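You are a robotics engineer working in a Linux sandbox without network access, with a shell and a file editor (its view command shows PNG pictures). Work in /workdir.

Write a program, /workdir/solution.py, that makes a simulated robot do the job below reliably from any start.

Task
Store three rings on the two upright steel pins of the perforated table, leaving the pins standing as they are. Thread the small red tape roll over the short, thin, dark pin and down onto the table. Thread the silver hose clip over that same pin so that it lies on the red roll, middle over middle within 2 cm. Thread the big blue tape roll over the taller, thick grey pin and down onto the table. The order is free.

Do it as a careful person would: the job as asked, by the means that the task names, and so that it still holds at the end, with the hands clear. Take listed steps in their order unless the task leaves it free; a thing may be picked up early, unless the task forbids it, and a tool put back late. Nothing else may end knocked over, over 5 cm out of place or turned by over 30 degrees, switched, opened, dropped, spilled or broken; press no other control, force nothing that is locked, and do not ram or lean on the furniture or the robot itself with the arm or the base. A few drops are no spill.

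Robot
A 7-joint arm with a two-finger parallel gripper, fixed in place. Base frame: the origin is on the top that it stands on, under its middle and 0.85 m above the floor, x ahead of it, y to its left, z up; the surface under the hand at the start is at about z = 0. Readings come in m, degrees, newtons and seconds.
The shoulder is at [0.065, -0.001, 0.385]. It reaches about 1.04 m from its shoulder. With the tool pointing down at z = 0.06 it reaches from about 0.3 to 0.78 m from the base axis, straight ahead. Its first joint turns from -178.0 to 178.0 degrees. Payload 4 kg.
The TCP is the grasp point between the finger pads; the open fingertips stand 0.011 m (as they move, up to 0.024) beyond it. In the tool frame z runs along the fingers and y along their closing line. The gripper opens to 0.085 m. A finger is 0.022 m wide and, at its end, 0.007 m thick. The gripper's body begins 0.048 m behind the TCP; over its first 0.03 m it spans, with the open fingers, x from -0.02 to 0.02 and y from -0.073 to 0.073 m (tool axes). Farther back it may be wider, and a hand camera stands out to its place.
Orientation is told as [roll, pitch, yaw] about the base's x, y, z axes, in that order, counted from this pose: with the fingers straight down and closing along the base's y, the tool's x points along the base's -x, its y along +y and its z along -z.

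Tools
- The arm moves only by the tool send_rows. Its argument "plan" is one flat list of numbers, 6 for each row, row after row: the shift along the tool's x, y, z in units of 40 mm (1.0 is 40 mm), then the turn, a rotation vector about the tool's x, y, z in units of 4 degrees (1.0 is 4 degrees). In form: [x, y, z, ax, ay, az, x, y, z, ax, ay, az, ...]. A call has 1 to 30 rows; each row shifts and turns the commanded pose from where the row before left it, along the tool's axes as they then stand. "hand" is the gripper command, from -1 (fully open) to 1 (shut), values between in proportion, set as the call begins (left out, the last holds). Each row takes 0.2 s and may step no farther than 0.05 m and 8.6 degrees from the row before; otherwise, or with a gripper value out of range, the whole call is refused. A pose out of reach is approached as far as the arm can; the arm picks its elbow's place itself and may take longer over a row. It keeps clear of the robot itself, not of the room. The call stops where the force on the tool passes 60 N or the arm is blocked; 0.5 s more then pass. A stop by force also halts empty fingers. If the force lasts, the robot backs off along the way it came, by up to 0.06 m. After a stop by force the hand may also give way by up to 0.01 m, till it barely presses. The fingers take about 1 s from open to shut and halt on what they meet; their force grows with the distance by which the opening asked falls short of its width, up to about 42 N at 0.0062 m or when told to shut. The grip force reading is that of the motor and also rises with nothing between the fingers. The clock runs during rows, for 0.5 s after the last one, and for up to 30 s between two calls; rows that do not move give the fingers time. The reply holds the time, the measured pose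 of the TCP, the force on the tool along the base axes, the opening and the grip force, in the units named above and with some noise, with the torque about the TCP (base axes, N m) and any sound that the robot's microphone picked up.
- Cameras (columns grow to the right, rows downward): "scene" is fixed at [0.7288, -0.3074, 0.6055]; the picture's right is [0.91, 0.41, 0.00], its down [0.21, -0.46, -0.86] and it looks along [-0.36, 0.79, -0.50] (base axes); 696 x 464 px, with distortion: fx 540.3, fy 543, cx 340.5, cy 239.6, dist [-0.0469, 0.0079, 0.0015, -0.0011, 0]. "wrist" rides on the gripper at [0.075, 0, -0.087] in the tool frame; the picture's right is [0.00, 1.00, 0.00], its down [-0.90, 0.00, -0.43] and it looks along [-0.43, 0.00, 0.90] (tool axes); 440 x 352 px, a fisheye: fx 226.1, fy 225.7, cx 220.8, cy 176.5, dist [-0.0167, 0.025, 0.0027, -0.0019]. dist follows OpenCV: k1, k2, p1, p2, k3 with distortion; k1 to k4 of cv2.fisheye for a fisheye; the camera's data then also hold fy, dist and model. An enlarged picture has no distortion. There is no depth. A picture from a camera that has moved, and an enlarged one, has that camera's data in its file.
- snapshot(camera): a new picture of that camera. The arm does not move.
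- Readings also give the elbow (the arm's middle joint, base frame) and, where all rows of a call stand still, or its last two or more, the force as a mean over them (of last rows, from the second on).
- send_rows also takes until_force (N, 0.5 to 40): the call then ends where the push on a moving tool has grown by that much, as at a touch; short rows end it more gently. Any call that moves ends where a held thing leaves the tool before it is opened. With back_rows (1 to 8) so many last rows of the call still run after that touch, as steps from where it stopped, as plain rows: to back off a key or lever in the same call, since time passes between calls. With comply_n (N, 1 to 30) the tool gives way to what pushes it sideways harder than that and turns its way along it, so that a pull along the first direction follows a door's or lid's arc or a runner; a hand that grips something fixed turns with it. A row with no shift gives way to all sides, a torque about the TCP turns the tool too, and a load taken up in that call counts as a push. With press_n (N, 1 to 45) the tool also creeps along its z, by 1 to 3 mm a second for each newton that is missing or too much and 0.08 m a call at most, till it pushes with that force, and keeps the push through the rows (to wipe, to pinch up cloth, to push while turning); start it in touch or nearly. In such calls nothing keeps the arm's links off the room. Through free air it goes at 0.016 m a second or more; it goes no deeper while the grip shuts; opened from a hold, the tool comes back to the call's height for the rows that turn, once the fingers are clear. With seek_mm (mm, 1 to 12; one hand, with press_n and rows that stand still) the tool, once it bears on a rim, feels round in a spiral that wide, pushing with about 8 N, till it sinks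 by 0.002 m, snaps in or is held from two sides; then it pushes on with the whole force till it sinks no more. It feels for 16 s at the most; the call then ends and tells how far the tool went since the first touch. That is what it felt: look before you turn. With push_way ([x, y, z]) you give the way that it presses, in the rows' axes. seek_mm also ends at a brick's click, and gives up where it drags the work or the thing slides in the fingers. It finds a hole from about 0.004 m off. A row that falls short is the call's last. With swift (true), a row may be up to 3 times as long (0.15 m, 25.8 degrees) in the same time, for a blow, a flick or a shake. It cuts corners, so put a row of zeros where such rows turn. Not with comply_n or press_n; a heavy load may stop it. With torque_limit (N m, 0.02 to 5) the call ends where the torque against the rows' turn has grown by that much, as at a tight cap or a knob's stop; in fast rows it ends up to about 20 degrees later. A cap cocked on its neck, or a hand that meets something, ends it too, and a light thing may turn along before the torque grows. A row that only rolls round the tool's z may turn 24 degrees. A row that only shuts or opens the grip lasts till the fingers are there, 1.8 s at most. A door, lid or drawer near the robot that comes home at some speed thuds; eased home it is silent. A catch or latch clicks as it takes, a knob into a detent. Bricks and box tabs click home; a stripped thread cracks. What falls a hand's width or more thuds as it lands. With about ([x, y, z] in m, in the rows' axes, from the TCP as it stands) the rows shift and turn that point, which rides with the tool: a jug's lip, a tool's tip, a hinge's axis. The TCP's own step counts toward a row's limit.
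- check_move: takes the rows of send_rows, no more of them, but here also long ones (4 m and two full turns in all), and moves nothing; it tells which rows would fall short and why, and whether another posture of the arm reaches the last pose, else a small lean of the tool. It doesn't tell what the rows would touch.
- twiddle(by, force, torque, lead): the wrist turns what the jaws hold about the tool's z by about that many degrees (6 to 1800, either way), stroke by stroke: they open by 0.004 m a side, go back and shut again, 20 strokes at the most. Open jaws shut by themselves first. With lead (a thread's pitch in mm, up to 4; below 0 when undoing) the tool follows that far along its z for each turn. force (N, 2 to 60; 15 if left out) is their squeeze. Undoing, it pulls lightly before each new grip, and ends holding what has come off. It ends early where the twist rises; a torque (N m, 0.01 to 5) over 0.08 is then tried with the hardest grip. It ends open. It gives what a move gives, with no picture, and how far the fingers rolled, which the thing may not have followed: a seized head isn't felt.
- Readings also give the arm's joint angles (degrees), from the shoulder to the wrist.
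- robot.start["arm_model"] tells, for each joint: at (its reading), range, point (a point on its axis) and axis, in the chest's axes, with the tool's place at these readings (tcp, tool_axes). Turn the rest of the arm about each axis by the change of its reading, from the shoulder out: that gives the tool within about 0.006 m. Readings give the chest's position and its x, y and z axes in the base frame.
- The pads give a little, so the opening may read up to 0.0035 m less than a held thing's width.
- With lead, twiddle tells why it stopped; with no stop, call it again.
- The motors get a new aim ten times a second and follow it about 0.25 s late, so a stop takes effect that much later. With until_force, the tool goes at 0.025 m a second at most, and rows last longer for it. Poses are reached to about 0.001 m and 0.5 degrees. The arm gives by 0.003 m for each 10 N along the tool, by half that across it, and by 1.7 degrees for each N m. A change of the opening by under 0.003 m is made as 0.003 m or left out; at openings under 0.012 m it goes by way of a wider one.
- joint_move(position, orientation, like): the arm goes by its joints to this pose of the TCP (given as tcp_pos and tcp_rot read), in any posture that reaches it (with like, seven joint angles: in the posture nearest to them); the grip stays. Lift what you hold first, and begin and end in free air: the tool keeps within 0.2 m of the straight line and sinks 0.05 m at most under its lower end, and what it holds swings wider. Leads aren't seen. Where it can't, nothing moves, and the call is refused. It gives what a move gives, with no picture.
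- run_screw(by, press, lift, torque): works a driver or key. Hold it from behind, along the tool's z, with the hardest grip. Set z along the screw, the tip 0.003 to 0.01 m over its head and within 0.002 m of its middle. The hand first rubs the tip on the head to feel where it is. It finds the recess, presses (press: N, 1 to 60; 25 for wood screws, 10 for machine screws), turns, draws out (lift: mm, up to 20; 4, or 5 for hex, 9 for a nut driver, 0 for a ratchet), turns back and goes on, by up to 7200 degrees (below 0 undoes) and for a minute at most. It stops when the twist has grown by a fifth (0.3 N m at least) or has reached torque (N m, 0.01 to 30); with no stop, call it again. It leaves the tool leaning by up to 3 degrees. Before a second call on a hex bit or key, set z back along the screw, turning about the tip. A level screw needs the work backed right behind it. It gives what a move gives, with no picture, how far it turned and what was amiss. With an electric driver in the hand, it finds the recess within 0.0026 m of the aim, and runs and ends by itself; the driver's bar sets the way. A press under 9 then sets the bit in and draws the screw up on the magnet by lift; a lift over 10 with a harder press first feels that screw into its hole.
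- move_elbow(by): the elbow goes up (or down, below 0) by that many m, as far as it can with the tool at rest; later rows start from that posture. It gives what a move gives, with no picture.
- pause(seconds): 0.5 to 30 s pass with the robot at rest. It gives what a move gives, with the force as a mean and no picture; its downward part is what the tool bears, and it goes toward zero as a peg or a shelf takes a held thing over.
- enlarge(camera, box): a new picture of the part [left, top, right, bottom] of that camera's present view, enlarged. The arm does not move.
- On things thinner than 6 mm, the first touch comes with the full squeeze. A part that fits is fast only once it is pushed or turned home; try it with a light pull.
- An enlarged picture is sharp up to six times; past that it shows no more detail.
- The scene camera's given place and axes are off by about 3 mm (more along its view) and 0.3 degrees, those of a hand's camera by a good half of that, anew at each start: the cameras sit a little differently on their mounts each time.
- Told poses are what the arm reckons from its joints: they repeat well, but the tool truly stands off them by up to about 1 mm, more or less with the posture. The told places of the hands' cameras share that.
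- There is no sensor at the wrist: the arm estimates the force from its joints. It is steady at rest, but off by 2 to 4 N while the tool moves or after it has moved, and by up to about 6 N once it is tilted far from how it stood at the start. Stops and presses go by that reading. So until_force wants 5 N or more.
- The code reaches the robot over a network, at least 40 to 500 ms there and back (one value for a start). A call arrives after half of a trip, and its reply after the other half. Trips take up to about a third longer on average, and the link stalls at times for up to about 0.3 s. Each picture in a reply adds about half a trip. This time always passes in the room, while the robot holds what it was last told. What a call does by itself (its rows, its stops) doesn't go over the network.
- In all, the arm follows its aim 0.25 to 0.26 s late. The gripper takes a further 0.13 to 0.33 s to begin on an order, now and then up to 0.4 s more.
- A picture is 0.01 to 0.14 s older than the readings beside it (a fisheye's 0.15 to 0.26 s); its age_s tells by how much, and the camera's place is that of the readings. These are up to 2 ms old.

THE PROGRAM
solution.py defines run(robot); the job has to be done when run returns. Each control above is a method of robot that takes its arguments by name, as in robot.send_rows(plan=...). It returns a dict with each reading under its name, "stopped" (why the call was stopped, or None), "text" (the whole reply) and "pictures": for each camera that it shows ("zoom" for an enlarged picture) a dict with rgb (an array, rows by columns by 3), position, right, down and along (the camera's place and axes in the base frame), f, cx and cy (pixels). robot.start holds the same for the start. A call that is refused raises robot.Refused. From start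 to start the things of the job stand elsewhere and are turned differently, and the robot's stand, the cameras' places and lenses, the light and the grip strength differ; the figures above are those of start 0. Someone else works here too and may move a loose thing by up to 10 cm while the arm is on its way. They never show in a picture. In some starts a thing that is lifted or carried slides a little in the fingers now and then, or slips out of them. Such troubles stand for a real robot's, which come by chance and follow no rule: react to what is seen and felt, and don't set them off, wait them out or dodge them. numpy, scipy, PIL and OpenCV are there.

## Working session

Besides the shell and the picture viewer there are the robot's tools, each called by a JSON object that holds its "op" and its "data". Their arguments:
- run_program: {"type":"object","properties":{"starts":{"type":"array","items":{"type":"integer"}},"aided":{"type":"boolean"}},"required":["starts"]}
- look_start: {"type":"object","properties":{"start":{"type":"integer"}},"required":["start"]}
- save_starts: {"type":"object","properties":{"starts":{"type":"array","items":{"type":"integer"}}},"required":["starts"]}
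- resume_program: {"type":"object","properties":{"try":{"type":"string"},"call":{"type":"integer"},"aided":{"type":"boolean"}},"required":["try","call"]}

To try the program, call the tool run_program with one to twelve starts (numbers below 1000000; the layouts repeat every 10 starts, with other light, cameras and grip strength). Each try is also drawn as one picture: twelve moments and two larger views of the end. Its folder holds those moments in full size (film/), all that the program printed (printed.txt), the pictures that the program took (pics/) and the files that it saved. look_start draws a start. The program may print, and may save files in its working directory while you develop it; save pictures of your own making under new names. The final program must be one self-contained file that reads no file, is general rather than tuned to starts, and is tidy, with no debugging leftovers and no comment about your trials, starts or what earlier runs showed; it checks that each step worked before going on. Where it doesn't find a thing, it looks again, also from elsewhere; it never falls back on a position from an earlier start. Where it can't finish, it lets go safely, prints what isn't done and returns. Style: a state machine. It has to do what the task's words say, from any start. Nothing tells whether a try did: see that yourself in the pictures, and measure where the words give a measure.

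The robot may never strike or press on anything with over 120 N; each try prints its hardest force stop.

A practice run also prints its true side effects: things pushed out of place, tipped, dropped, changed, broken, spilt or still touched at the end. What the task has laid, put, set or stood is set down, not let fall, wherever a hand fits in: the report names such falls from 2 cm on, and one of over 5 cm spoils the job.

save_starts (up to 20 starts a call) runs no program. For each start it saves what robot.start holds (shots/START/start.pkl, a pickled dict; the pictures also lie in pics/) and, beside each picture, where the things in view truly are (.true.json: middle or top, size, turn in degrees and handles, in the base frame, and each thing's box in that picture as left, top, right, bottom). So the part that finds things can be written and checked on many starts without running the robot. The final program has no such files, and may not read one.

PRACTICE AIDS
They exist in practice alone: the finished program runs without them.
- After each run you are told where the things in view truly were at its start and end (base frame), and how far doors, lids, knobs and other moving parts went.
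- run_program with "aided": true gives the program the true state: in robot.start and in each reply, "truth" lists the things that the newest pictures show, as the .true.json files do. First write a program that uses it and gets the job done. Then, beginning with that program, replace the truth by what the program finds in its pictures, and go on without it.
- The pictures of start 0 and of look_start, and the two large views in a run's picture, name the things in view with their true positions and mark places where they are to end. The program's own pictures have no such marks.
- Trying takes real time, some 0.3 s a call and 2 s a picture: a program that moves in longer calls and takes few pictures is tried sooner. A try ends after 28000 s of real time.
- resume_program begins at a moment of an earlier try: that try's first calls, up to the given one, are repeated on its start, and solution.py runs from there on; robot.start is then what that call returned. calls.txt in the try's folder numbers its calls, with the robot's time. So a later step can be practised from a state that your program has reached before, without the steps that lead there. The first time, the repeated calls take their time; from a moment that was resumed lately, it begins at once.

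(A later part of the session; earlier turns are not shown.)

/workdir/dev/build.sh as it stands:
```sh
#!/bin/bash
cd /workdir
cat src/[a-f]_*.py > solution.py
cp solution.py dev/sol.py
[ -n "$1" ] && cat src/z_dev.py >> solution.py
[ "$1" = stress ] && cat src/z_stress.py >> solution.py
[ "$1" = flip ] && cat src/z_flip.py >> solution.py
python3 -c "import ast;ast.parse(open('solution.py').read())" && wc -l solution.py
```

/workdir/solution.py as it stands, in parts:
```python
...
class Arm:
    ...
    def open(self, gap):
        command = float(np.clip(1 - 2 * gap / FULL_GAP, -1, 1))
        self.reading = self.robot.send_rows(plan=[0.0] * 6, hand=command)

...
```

```bash
cd /workdir && sed -i 's/\btrials\b/nearby/g' src/b_vision.py && dev/build.sh && cat dev/tidy.py | head -30 && python3 dev/tidy.py; awk 'length>100' solution.py; md5sum solution.py; cp solution.py dev/final_v3.py
```

```text
1624 solution.py
import sys; sys.path.insert(0,'dev')
from sub import sub
sub('src/b_vision.py',
('''    return (edge[..., 0] * (dv * dv - du * du) - edge[..., 1] * 2 * du * dv) / (du * du + dv * dv + 1e-9)
''','''    agreement = edge[..., 0] * (dv * dv - du * du) - edge[..., 1] * 2 * du * dv
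    return agreement / (du * du + dv * dv + 1e-9)
'''),
('''"""The same for a ring seen from the side, where its wall shows its colour or streaks of light."""''',
 '''"""The same for a ring seen from the side, whose wall shows colour or streaks of light."""'''),
('''    upper, lower = (view.project((tops - share * ring.height * axes)[:, None] + ring.radius * outward)
                    for share in (0.3, 0.7))
''','''    upper, lower = (view.project((tops - depth * axes)[:, None] + ring.radius * outward)
                    for depth in (0.3 * ring.height, 0.7 * ring.height))
'''),
('''    fits = [fit(ring, views, guess, 0.003 * np.eye(3), 0.15 * around(guess.axis, 4)[:2], 1000, side_support)
            for guess in sorted(guesses, key=lambda guess: -guess.score)[:8]]
''','''    fits = [fit(ring, views, guess, 0.003 * np.eye(3), 0.15 * around(guess.axis, 4)[:2],
                samples=1000, support=side_support)
            for guess in sorted(guesses, key=lambda guess: -guess.score)[:8]]
'''),
('''        loose = fit(ring, [view], guess, [0.007 * x, 0.002 * y, 0.007 * z], [0.35 * pivot, 0.06 * y], 10000)
''','''        loose = fit(ring, [view], guess, [0.007 * x, 0.002 * y, 0.007 * z],
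                    [0.35 * pivot, 0.06 * y], samples=10000)
'''),
('''            loose = attempt(start, shifts, 0.35 * LEVEL, 10000)
''','''            loose = attempt(start, shifts, 0.35 * LEVEL, samples=10000)
'''),
('''    def attempt(*arguments):
        seen = fit(shape, [view], *arguments)
''','''    def attempt(*arguments, **options):
ad5509f8388078952347bdc3063d0b55  solution.pyTraceback (most recent call last):
  File "/workdir/dev/tidy.py", line 3, in <module>
    sub('src/b_vision.py',
    ~~~^^^^^^^^^^^^^^^^^^^
    ('''    return (edge[..., 0] * (dv * dv - du * du) - edge[..., 1] * 2 * du * dv) / (du * du + dv * dv + 1e-9)
    ^^^^^^^^^^^^^^^^^^^^^^^^^^^^^^^^^^^^^^^^^^^^^^^^^^^^^^^^^^^^^^^^^^^^^^^^^^^^^^^^^^^^^^^^^^^^^^^^^^^^^^^^^^^^^
    ...<30 lines>...
    '''),
    ^^^^^
    )
    ^
  File "/workdir/dev/sub.py", line 4, in sub
    assert s.count(a)==1,(p,a,s.count(a))
           ^^^^^^^^^^^^^
AssertionError: ('src/b_vision.py', '    return (edge[..., 0] * (dv * dv - du * du) - edge[..., 1] * 2 * du * dv) / (du * du + dv * dv + 1e-9)\n', 0)
```

```bash
cd /workdir && cat src/[a-f]_*.py | md5sum && md5sum solution.py && python3 - <<'E'
import ast,re,collections
s=open('solution.py').read(); t=ast.parse(s)
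words=collections.Counter(re.findall(r'\w+',s))
names=set()
for n in ast.walk(t):
    if isinstance(n,(ast.FunctionDef,ast.ClassDef)): names.add(n.name)
    elif isinstance(n,ast.Name) and isinstance(n.ctx,ast.Store): names.add(n.id)
    elif isinstance(n,ast.alias): names.add(n.asname or n.name)
    elif isinstance(n,ast.Attribute) and isinstance(n.ctx,ast.Store): names.add(n.attr)
print([n for n in names if words[n]<2])
E
```

```text
ad5509f8388078952347bdc3063d0b55  -
ad5509f8388078952347bdc3063d0b55  solution.py
['choose', 'recover', 'carry', 'review', 'put_down', 'locate', 'find_pins', 'turn_over', 'thread', 'release', 'survey']
```

{"op": "run_program", "data": {"starts": [4000,4001,4002,4003,4004,4005,4006,4007,4008,4009,4010,4011]}}

```text
start 4000: the program ran to its end; ended at 299 s after 163 calls; force stops 0; side effects: none; picture: runs/037_start4000/film.png
truly, at the start (base frame, m): insulating tape middle [0.542, 0.24, 0.01], turned -17.0 degrees; short stop pin middle [0.5, 0.4, 0.005], turned 90.0 degrees; hose clip middle [0.616, 0.572, 0.006], turned -178.0 degrees; masking tape middle [0.635, 0.465, 0.013], turned -79.0 degrees; long stop pin middle [0.35, 0.55, 0.023], turned 90.0 degrees; grey metal block middle [0.315, 0.166, 0.144], turned 90.0 degrees; steel base plate middle [0.284, 0.169, 0.01], turned 90.0 degrees
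truly, at the end (base frame, m): insulating tape middle [0.501, 0.402, 0.01], turned -2.0 degrees; short stop pin middle [0.5, 0.4, 0.005], turned 90.0 degrees; hose clip middle [0.499, 0.404, 0.025], turned -171.0 degrees; masking tape middle [0.36, 0.538, 0.013], turned -54.0 degrees; long stop pin middle [0.35, 0.55, 0.023], turned 90.0 degrees; fibre dust cap middle [0.309, 0.676, 0.04], turned -59.0 degrees; touch sensor switch middle [0.196, 0.614, 0.072], slid to 0.0 (shut 0.0, open 0.012); laser cladding head middle [0.214, 0.617, 0.042], turned -59.0 degrees; worn copper nozzle middle [0.091, 0.543, 0.04], turned -59.0 degrees; grey metal block middle [0.315, 0.166, 0.144], turned 90.0 degrees; steel base plate middle [0.284, 0.169, 0.01], turned 90.0 degrees; flange nut middle [0.05, 0.25, 0.052], turned 90.0 degrees
truly, parts that move: touch sensor switch slides from 0 (shut) to 12 (open) mm: 0 at the start, 0 to 0 on the way, 0 at the end
All three rings are stored on their pins.

start 4001: the program ran to its end; ended at 336 s after 174 calls; force stops 0; side effects: none; picture: runs/037_start4001/film.png
truly, at the start (base frame, m): insulating tape middle [0.594, 0.356, 0.01], turned -49.0 degrees; short stop pin middle [0.5, 0.4, 0.005], turned 90.0 degrees; hose clip middle [0.48, 0.566, 0.006], turned 169.0 degrees; masking tape middle [0.609, 0.61, 0.013], turned 144.0 degrees; long stop pin middle [0.35, 0.55, 0.023], turned 90.0 degrees; grey metal block middle [0.315, 0.166, 0.144], turned 90.0 degrees; steel base plate middle [0.284, 0.169, 0.01], turned 90.0 degrees
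truly, at the end (base frame, m): insulating tape middle [0.501, 0.401, 0.01], turned -41.0 degrees; short stop pin middle [0.5, 0.4, 0.005], turned 90.0 degrees; hose clip middle [0.503, 0.406, 0.025], turned 158.0 degrees; masking tape middle [0.363, 0.543, 0.013], turned 159.0 degrees; long stop pin middle [0.35, 0.55, 0.023], turned 90.0 degrees; fibre dust cap middle [0.309, 0.676, 0.04], turned -59.0 degrees; touch sensor switch middle [0.196, 0.614, 0.072], slid to 0.0 (shut 0.0, open 0.012); laser cladding head middle [0.214, 0.617, 0.042], turned -59.0 degrees; worn copper nozzle middle [0.091, 0.543, 0.04], turned -59.0 degrees; grey metal block middle [0.315, 0.166, 0.144], turned 90.0 degrees; steel base plate middle [0.284, 0.169, 0.01], turned 90.0 degrees; flange nut middle [0.05, 0.25, 0.052], turned 90.0 degrees
truly, parts that move: touch sensor switch slides from 0 (shut) to 12 (open) mm: 0 at the start, 0 to 0 on the way, 0 at the end
All three rings are stored on their pins.

start 4002: the program ran to its end; ended at 379 s after 196 calls; force stops 0; side effects: none; picture: runs/037_start4002/film.png
truly, at the start (base frame, m): insulating tape middle [0.588, 0.427, 0.01], turned -147.0 degrees; short stop pin middle [0.5, 0.4, 0.005], turned 90.0 degrees; hose clip middle [0.442, 0.601, 0.006], turned 180.0 degrees; masking tape middle [0.672, 0.287, 0.013], turned -15.0 degrees; long stop pin middle [0.35, 0.55, 0.023], turned 90.0 degrees; worn copper nozzle middle [0.091, 0.543, 0.04], turned -59.0 degrees; laser cladding head middle [0.214, 0.617, 0.042], turned -59.0 degrees; flange nut middle [0.05, 0.25, 0.052], turned 90.0 degrees; fibre dust cap middle [0.309, 0.676, 0.04], turned -59.0 degrees; strap clamp middle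 [0.041, 0.248, 0.014], turned 102.0 degrees
truly, at the end (base frame, m): insulating tape middle [0.5, 0.401, 0.01], turned -150.0 degrees; short stop pin middle [0.5, 0.4, 0.005], turned 90.0 degrees; hose clip middle [0.502, 0.405, 0.025], turned 163.0 degrees; masking tape middle [0.36, 0.541, 0.013], turned 31.0 degrees; long stop pin middle [0.35, 0.55, 0.023], turned 90.0 degrees; fibre dust cap middle [0.309, 0.676, 0.04], turned -59.0 degrees; touch sensor switch middle [0.196, 0.614, 0.072], slid to 0.0 (shut 0.0, open 0.012); laser cladding head middle [0.214, 0.617, 0.042], turned -59.0 degrees; worn copper nozzle middle [0.091, 0.543, 0.04], turned -59.0 degrees; grey metal block middle [0.315, 0.166, 0.144], turned 90.0 degrees; steel base plate middle [0.284, 0.169, 0.01], turned 90.0 degrees; flange nut middle [0.05, 0.25, 0.052], turned 90.0 degrees
truly, parts that move: touch sensor switch slides from 0 (shut) to 12 (open) mm: 0 at the start, 0 to 0 on the way, 0 at the end
Step GRIP was cut short: the ring is not in the fingers
Step GRIP was cut short: the ring is not in the fingers
All three rings are stored on their pins.

start 4003: the program ran to its end; ended at 302 s after 171 calls; force stops 0; side effects: none; picture: runs/037_start4003/film.png
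truly, at the start (base frame, m): insulating tape middle [0.57, 0.09, 0.01], turned 174.0 degrees; short stop pin middle [0.5, 0.4, 0.005], turned 90.0 degrees; hose clip middle [0.556, 0.641, 0.006], turned 148.0 degrees; masking tape middle [0.64, 0.466, 0.013], turned -159.0 degrees; long stop pin middle [0.35, 0.55, 0.023], turned 90.0 degrees; grey metal block middle [0.316, 0.166, 0.144], turned 90.0 degrees; steel base plate middle [0.284, 0.169, 0.01], turned 90.0 degrees; touch sensor switch middle [0.196, 0.614, 0.072], slid to 0.0 (shut 0.0, open 0.012); laser cladding head middle [0.214, 0.617, 0.042], turned -59.0 degrees
truly, at the end (base frame, m): insulating tape middle [0.5, 0.4, 0.01], turned 142.0 degrees; short stop pin middle [0.5, 0.4, 0.005], turned 90.0 degrees; hose clip middle [0.5, 0.405, 0.025], turned 178.0 degrees; masking tape middle [0.36, 0.543, 0.013], turned -134.0 degrees; long stop pin middle [0.35, 0.55, 0.023], turned 90.0 degrees; fibre dust cap middle [0.309, 0.676, 0.04], turned -59.0 degrees; touch sensor switch middle [0.196, 0.614, 0.072], slid to 0.0 (shut 0.0, open 0.012); laser cladding head middle [0.214, 0.617, 0.042], turned -59.0 degrees; worn copper nozzle middle [0.091, 0.543, 0.04], turned -59.0 degrees; grey metal block middle [0.316, 0.166, 0.144], turned 90.0 degrees; steel base plate middle [0.284, 0.169, 0.01], turned 90.0 degrees; flange nut middle [0.05, 0.25, 0.052], turned 90.0 degrees
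truly, parts that move: touch sensor switch slides from 0 (shut) to 12 (open) mm: 0 at the start, 0 to 0 on the way, 0 at the end
All three rings are stored on their pins.

start 4004: the program ran to its end; ended at 319 s after 164 calls; force stops 0; side effects: none; picture: runs/037_start4004/film.png
truly, at the start (base frame, m): insulating tape middle [0.558, 0.159, 0.01], turned 93.0 degrees; short stop pin middle [0.5, 0.4, 0.005], turned 90.0 degrees; hose clip middle [0.539, 0.663, 0.006], turned -37.0 degrees; masking tape middle [0.664, 0.422, 0.013], turned -48.0 degrees; long stop pin middle [0.35, 0.55, 0.023], turned 90.0 degrees; grey metal block middle [0.316, 0.166, 0.144], turned 90.0 degrees; flange nut middle [0.05, 0.25, 0.052], turned 90.0 degrees; steel base plate middle [0.284, 0.169, 0.01], turned 90.0 degrees; touch sensor switch middle [0.196, 0.614, 0.072], slid to 0.0 (shut 0.0, open 0.012); strap clamp middle [0.041, 0.248, 0.014], turned 102.0 degrees; worn copper nozzle middle [0.091, 0.543, 0.04], turned -59.0 degrees
truly, at the end (base frame, m): insulating tape middle [0.499, 0.4, 0.01], turned 117.0 degrees; short stop pin middle [0.5, 0.4, 0.005], turned 90.0 degrees; hose clip middle [0.499, 0.397, 0.025], turned -14.0 degrees; masking tape middle [0.361, 0.542, 0.013], turned -19.0 degrees; long stop pin middle [0.35, 0.55, 0.023], turned 90.0 degrees; fibre dust cap middle [0.309, 0.676, 0.04], turned -59.0 degrees; touch sensor switch middle [0.196, 0.614, 0.072], slid to 0.0 (shut 0.0, open 0.012); laser cladding head middle [0.214, 0.617, 0.042], turned -59.0 degrees; worn copper nozzle middle [0.091, 0.543, 0.04], turned -59.0 degrees; grey metal block middle [0.316, 0.166, 0.144], turned 90.0 degrees; steel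 base plate middle [0.284, 0.169, 0.01], turned 90.0 degrees
truly, parts that move: touch sensor switch slides from 0 (shut) to 12 (open) mm: 0 at the start, 0 to 0 on the way, 0 at the end
All three rings are stored on their pins.

start 4005: the program ran to its end; ended at 300 s after 163 calls; force stops 0; side effects: none; picture: runs/037_start4005/film.png
truly, at the start (base frame, m): insulating tape middle [0.514, 0.178, 0.01], turned 163.0 degrees; short stop pin middle [0.5, 0.4, 0.005], turned 90.0 degrees; hose clip middle [0.561, 0.659, 0.006], turned 92.0 degrees; masking tape middle [0.616, 0.445, 0.013], turned 142.0 degrees; long stop pin middle [0.35, 0.55, 0.023], turned 90.0 degrees; grey metal block middle [0.316, 0.166, 0.144], turned 90.0 degrees; steel base plate middle [0.284, 0.169, 0.01], turned 90.0 degrees
truly, at the end (base frame, m): insulating tape middle [0.502, 0.402, 0.01], turned -177.0 degrees; short stop pin middle [0.5, 0.4, 0.005], turned 90.0 degrees; hose clip middle [0.506, 0.397, 0.025], turned 63.0 degrees; masking tape middle [0.362, 0.543, 0.013], turned 167.0 degrees; long stop pin middle [0.35, 0.55, 0.023], turned 90.0 degrees; fibre dust cap middle [0.309, 0.676, 0.04], turned -59.0 degrees; touch sensor switch middle [0.196, 0.614, 0.072], slid to 0.0 (shut 0.0, open 0.012); laser cladding head middle [0.214, 0.617, 0.042], turned -59.0 degrees; worn copper nozzle middle [0.091, 0.543, 0.04], turned -59.0 degrees; grey metal block middle [0.316, 0.166, 0.144], turned 90.0 degrees; steel base plate middle [0.284, 0.169, 0.01], turned 90.0 degrees; flange nut middle [0.05, 0.25, 0.052], turned 90.0 degrees
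truly, parts that move: touch sensor switch slides from 0 (shut) to 12 (open) mm: 0 at the start, 0 to 0 on the way, 0 at the end
All three rings are stored on their pins.

start 4006: the program ran to its end; ended at 280 s after 162 calls; force stops 0; side effects: none; picture: runs/037_start4006/film.png
truly, at the start (base frame, m): insulating tape middle [0.564, 0.199, 0.01], turned 109.0 degrees; short stop pin middle [0.5, 0.4, 0.005], turned 90.0 degrees; hose clip middle [0.572, 0.413, 0.006], turned -175.0 degrees; masking tape middle [0.513, 0.572, 0.013], turned -103.0 degrees; long stop pin middle [0.35, 0.55, 0.023], turned 90.0 degrees; grey metal block middle [0.315, 0.166, 0.144], turned 90.0 degrees; steel base plate middle [0.284, 0.169, 0.01], turned 90.0 degrees
truly, at the end (base frame, m): insulating tape middle [0.5, 0.4, 0.01], turned 133.0 degrees; short stop pin middle [0.5, 0.4, 0.005], turned 90.0 degrees; hose clip middle [0.499, 0.405, 0.025], turned -170.0 degrees; masking tape middle [0.36, 0.542, 0.013], turned -89.0 degrees; long stop pin middle [0.35, 0.55, 0.023], turned 90.0 degrees; fibre dust cap middle [0.309, 0.676, 0.04], turned -59.0 degrees; touch sensor switch middle [0.196, 0.614, 0.072], slid to 0.0 (shut 0.0, open 0.012); laser cladding head middle [0.214, 0.617, 0.042], turned -59.0 degrees; worn copper nozzle middle [0.091, 0.543, 0.04], turned -59.0 degrees; grey metal block middle [0.315, 0.166, 0.144], turned 90.0 degrees; steel base plate middle [0.284, 0.169, 0.01], turned 90.0 degrees; flange nut middle [0.05, 0.25, 0.052], turned 90.0 degrees
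truly, parts that move: touch sensor switch slides from 0 (shut) to 12 (open) mm: 0 at the start, 0 to 0 on the way, 0 at the end
All three rings are stored on their pins.

start 4007: the program ran to its end; ended at 301 s after 159 calls; force stops 0; side effects: none; picture: runs/037_start4007/film.png
truly, at the start (base frame, m): insulating tape middle [0.627, 0.114, 0.01], turned 112.0 degrees; short stop pin middle [0.5, 0.4, 0.005], turned 90.0 degrees; hose clip middle [0.489, 0.608, 0.006], turned -45.0 degrees; masking tape middle [0.638, 0.427, 0.013], turned -160.0 degrees; long stop pin middle [0.35, 0.55, 0.023], turned 90.0 degrees; worn copper nozzle middle [0.091, 0.543, 0.04], turned -59.0 degrees; touch sensor switch middle [0.196, 0.614, 0.072], slid to 0.0 (shut 0.0, open 0.012); laser cladding head middle [0.214, 0.617, 0.042], turned -59.0 degrees; flange nut middle [0.05, 0.25, 0.052], turned 90.0 degrees; grey metal block middle [0.316, 0.166, 0.144], turned 90.0 degrees; strap clamp middle [0.041, 0.248, 0.014], turned 102.0 degrees; fibre dust cap middle [0.309, 0.676, 0.04], turned -59.0 degrees
truly, at the end (base frame, m): insulating tape middle [0.5, 0.401, 0.01], turned 144.0 degrees; short stop pin middle [0.5, 0.4, 0.005], turned 90.0 degrees; hose clip middle [0.495, 0.401, 0.025], turned -97.0 degrees; masking tape middle [0.361, 0.543, 0.013], turned -133.0 degrees; long stop pin middle [0.35, 0.55, 0.023], turned 90.0 degrees; fibre dust cap middle [0.309, 0.676, 0.04], turned -59.0 degrees; touch sensor switch middle [0.196, 0.614, 0.072], slid to 0.0 (shut 0.0, open 0.012); laser cladding head middle [0.214, 0.617, 0.042], turned -59.0 degrees; worn copper nozzle middle [0.091, 0.543, 0.04], turned -59.0 degrees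; grey metal block middle [0.316, 0.166, 0.144], turned 90.0 degrees; steel base plate middle [0.284, 0.169, 0.01], turned 90.0 degrees; flange nut middle [0.05, 0.25, 0.052], turned 90.0 degrees
truly, parts that move: touch sensor switch slides from 0 (shut) to 12 (open) mm: 0 at the start, 0 to 0 on the way, 0 at the end
All three rings are stored on their pins.

start 4008: the program ran to its end; ended at 312 s after 164 calls; force stops 0; side effects: none; picture: runs/037_start4008/film.png
truly, at the start (base frame, m): insulating tape middle [0.56, 0.091, 0.01], turned -87.0 degrees; short stop pin middle [0.5, 0.4, 0.005], turned 90.0 degrees; hose clip middle [0.502, 0.46, 0.006], turned 131.0 degrees; masking tape middle [0.655, 0.478, 0.013], turned -170.0 degrees; long stop pin middle [0.35, 0.55, 0.023], turned 90.0 degrees; worn copper nozzle middle [0.091, 0.543, 0.04], turned -59.0 degrees; touch sensor switch middle [0.196, 0.614, 0.072], slid to 0.0 (shut 0.0, open 0.012); laser cladding head middle [0.214, 0.617, 0.042], turned -59.0 degrees; flange nut middle [0.05, 0.25, 0.052], turned 90.0 degrees; strap clamp middle [0.041, 0.248, 0.014], turned 102.0 degrees; grey metal block middle [0.315, 0.166, 0.144], turned 90.0 degrees; fibre dust cap middle [0.309, 0.676, 0.04], turned -59.0 degrees
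truly, at the end (base frame, m): insulating tape middle [0.501, 0.401, 0.01], turned -55.0 degrees; short stop pin middle [0.5, 0.4, 0.005], turned 90.0 degrees; hose clip middle [0.505, 0.403, 0.025], turned 129.0 degrees; masking tape middle [0.359, 0.542, 0.013], turned -143.0 degrees; long stop pin middle [0.35, 0.55, 0.023], turned 90.0 degrees; fibre dust cap middle [0.309, 0.676, 0.04], turned -59.0 degrees; touch sensor switch middle [0.196, 0.614, 0.072], slid to 0.0 (shut 0.0, open 0.012); laser cladding head middle [0.214, 0.617, 0.042], turned -59.0 degrees; worn copper nozzle middle [0.091, 0.543, 0.04], turned -59.0 degrees; grey metal block middle [0.315, 0.166, 0.144], turned 90.0 degrees; steel base plate middle [0.284, 0.169, 0.01], turned 90.0 degrees
truly, parts that move: touch sensor switch slides from 0 (shut) to 12 (open) mm: 0 at the start, 0 to 0 on the way, 0 at the end
All three rings are stored on their pins.

start 4009: the program ran to its end; ended at 406 s after 203 calls; force stops 0; side effects: none; picture: runs/037_start4009/film.png
truly, at the start (base frame, m): insulating tape middle [0.565, 0.215, 0.01], turned -173.0 degrees; short stop pin middle [0.5, 0.4, 0.005], turned 90.0 degrees; hose clip middle [0.439, 0.663, 0.006], turned -60.0 degrees; masking tape middle [0.611, 0.471, 0.013], turned -49.0 degrees; long stop pin middle [0.35, 0.55, 0.023], turned 90.0 degrees; worn copper nozzle middle [0.091, 0.543, 0.04], turned -59.0 degrees; touch sensor switch middle [0.196, 0.614, 0.072], slid to 0.0 (shut 0.0, open 0.012); flange nut middle [0.05, 0.25, 0.052], turned 90.0 degrees; laser cladding head middle [0.214, 0.617, 0.042], turned -59.0 degrees; strap clamp middle [0.041, 0.248, 0.014], turned 102.0 degrees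; grey metal block middle [0.315, 0.166, 0.144], turned 90.0 degrees
truly, at the end (base frame, m): insulating tape middle [0.499, 0.401, 0.01], turned -152.0 degrees; short stop pin middle [0.5, 0.4, 0.005], turned 90.0 degrees; hose clip middle [0.496, 0.401, 0.025], turned -115.0 degrees; masking tape middle [0.361, 0.543, 0.013], turned -91.0 degrees; long stop pin middle [0.35, 0.55, 0.023], turned 90.0 degrees; fibre dust cap middle [0.309, 0.676, 0.04], turned -59.0 degrees; touch sensor switch middle [0.196, 0.614, 0.072], slid to 0.0 (shut 0.0, open 0.012); laser cladding head middle [0.214, 0.617, 0.042], turned -59.0 degrees; worn copper nozzle middle [0.091, 0.543, 0.04], turned -59.0 degrees; grey metal block middle [0.315, 0.166, 0.144], turned 90.0 degrees; steel base plate middle [0.284, 0.169, 0.01], turned 90.0 degrees
truly, parts that move: touch sensor switch slides from 0 (shut) to 12 (open) mm: 0 at the start, 0 to 0 on the way, 0 at the end
Step CARRY was cut short: stopped in row 1: the held thing left the tool; the commanded pose is now the measured one
Step CARRY was cut short: stopped in row 6: the held thing left the tool; the commanded pose is now the measured one
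All three rings are stored on their pins.

start 4010: the program ran to its end; ended at 321 s after 174 calls; force stops 0; side effects: none; picture: runs/037_start4010/film.png
truly, at the start (base frame, m): insulating tape middle [0.542, 0.24, 0.01], turned -17.0 degrees; short stop pin middle [0.5, 0.4, 0.005], turned 90.0 degrees; hose clip middle [0.616, 0.572, 0.006], turned -178.0 degrees; masking tape middle [0.635, 0.465, 0.013], turned -79.0 degrees; long stop pin middle [0.35, 0.55, 0.023], turned 90.0 degrees; grey metal block middle [0.315, 0.166, 0.144], turned 90.0 degrees; touch sensor switch middle [0.196, 0.614, 0.072], slid to 0.0 (shut 0.0, open 0.012); worn copper nozzle middle [0.091, 0.543, 0.04], turned -59.0 degrees; flange nut middle [0.05, 0.25, 0.052], turned 90.0 degrees; laser cladding head middle [0.214, 0.617, 0.042], turned -59.0 degrees; steel base plate middle [0.284, 0.169, 0.01], turned 90.0 degrees; strap clamp middle [0.041, 0.248, 0.014], turned 102.0 degrees; fibre dust cap middle [0.309, 0.676, 0.04], turned -59.0 degrees
truly, at the end (base frame, m): insulating tape middle [0.501, 0.4, 0.01], turned -3.0 degrees; short stop pin middle [0.5, 0.4, 0.005], turned 90.0 degrees; hose clip middle [0.501, 0.405, 0.025], turned -171.0 degrees; masking tape middle [0.36, 0.543, 0.013], turned -52.0 degrees; long stop pin middle [0.35, 0.55, 0.023], turned 90.0 degrees; fibre dust cap middle [0.309, 0.676, 0.04], turned -59.0 degrees; touch sensor switch middle [0.196, 0.614, 0.072], slid to 0.0 (shut 0.0, open 0.012); laser cladding head middle [0.214, 0.617, 0.042], turned -59.0 degrees; worn copper nozzle middle [0.091, 0.543, 0.04], turned -59.0 degrees; grey metal block middle [0.315, 0.166, 0.144], turned 90.0 degrees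; steel base plate middle [0.284, 0.169, 0.01], turned 90.0 degrees; flange nut middle [0.05, 0.25, 0.052], turned 90.0 degrees
truly, parts that move: touch sensor switch slides from 0 (shut) to 12 (open) mm: 0 at the start, 0 to 0 on the way, 0 at the end
All three rings are stored on their pins.

start 4011: the program ran to its end; ended at 290 s after 172 calls; force stops 0; side effects: none; picture: runs/037_start4011/film.png
truly, at the start (base frame, m): insulating tape middle [0.594, 0.356, 0.01], turned -49.0 degrees; short stop pin middle [0.5, 0.4, 0.005], turned 90.0 degrees; hose clip middle [0.48, 0.566, 0.006], turned 169.0 degrees; masking tape middle [0.609, 0.61, 0.013], turned 144.0 degrees; long stop pin middle [0.35, 0.55, 0.023], turned 90.0 degrees; worn copper nozzle middle [0.091, 0.543, 0.04], turned -59.0 degrees; flange nut middle [0.05, 0.25, 0.052], turned 90.0 degrees; touch sensor switch middle [0.196, 0.614, 0.072], slid to 0.0 (shut 0.0, open 0.012); strap clamp middle [0.041, 0.248, 0.014], turned 102.0 degrees; laser cladding head middle [0.214, 0.617, 0.042], turned -59.0 degrees
truly, at the end (base frame, m): insulating tape middle [0.501, 0.401, 0.01], turned -43.0 degrees; short stop pin middle [0.5, 0.4, 0.005], turned 90.0 degrees; hose clip middle [0.502, 0.406, 0.025], turned 158.0 degrees; masking tape middle [0.344, 0.538, 0.013], turned 160.0 degrees; long stop pin middle [0.35, 0.55, 0.023], turned 90.0 degrees; fibre dust cap middle [0.309, 0.676, 0.04], turned -59.0 degrees; touch sensor switch middle [0.196, 0.614, 0.072], slid to 0.0 (shut 0.0, open 0.012); laser cladding head middle [0.214, 0.617, 0.042], turned -59.0 degrees; worn copper nozzle middle [0.091, 0.543, 0.04], turned -59.0 degrees; grey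 metal block middle [0.315, 0.166, 0.144], turned 90.0 degrees; steel base plate middle [0.284, 0.169, 0.01], turned 90.0 degrees; flange nut middle [0.05, 0.25, 0.052], turned 90.0 degrees
truly, parts that move: touch sensor switch slides from 0 (shut) to 12 (open) mm: 0 at the start, 0 to 0 on the way, 0 at the end
Step GRIP was cut short: the ring is not in the fingers
All three rings are stored on their pins.
```

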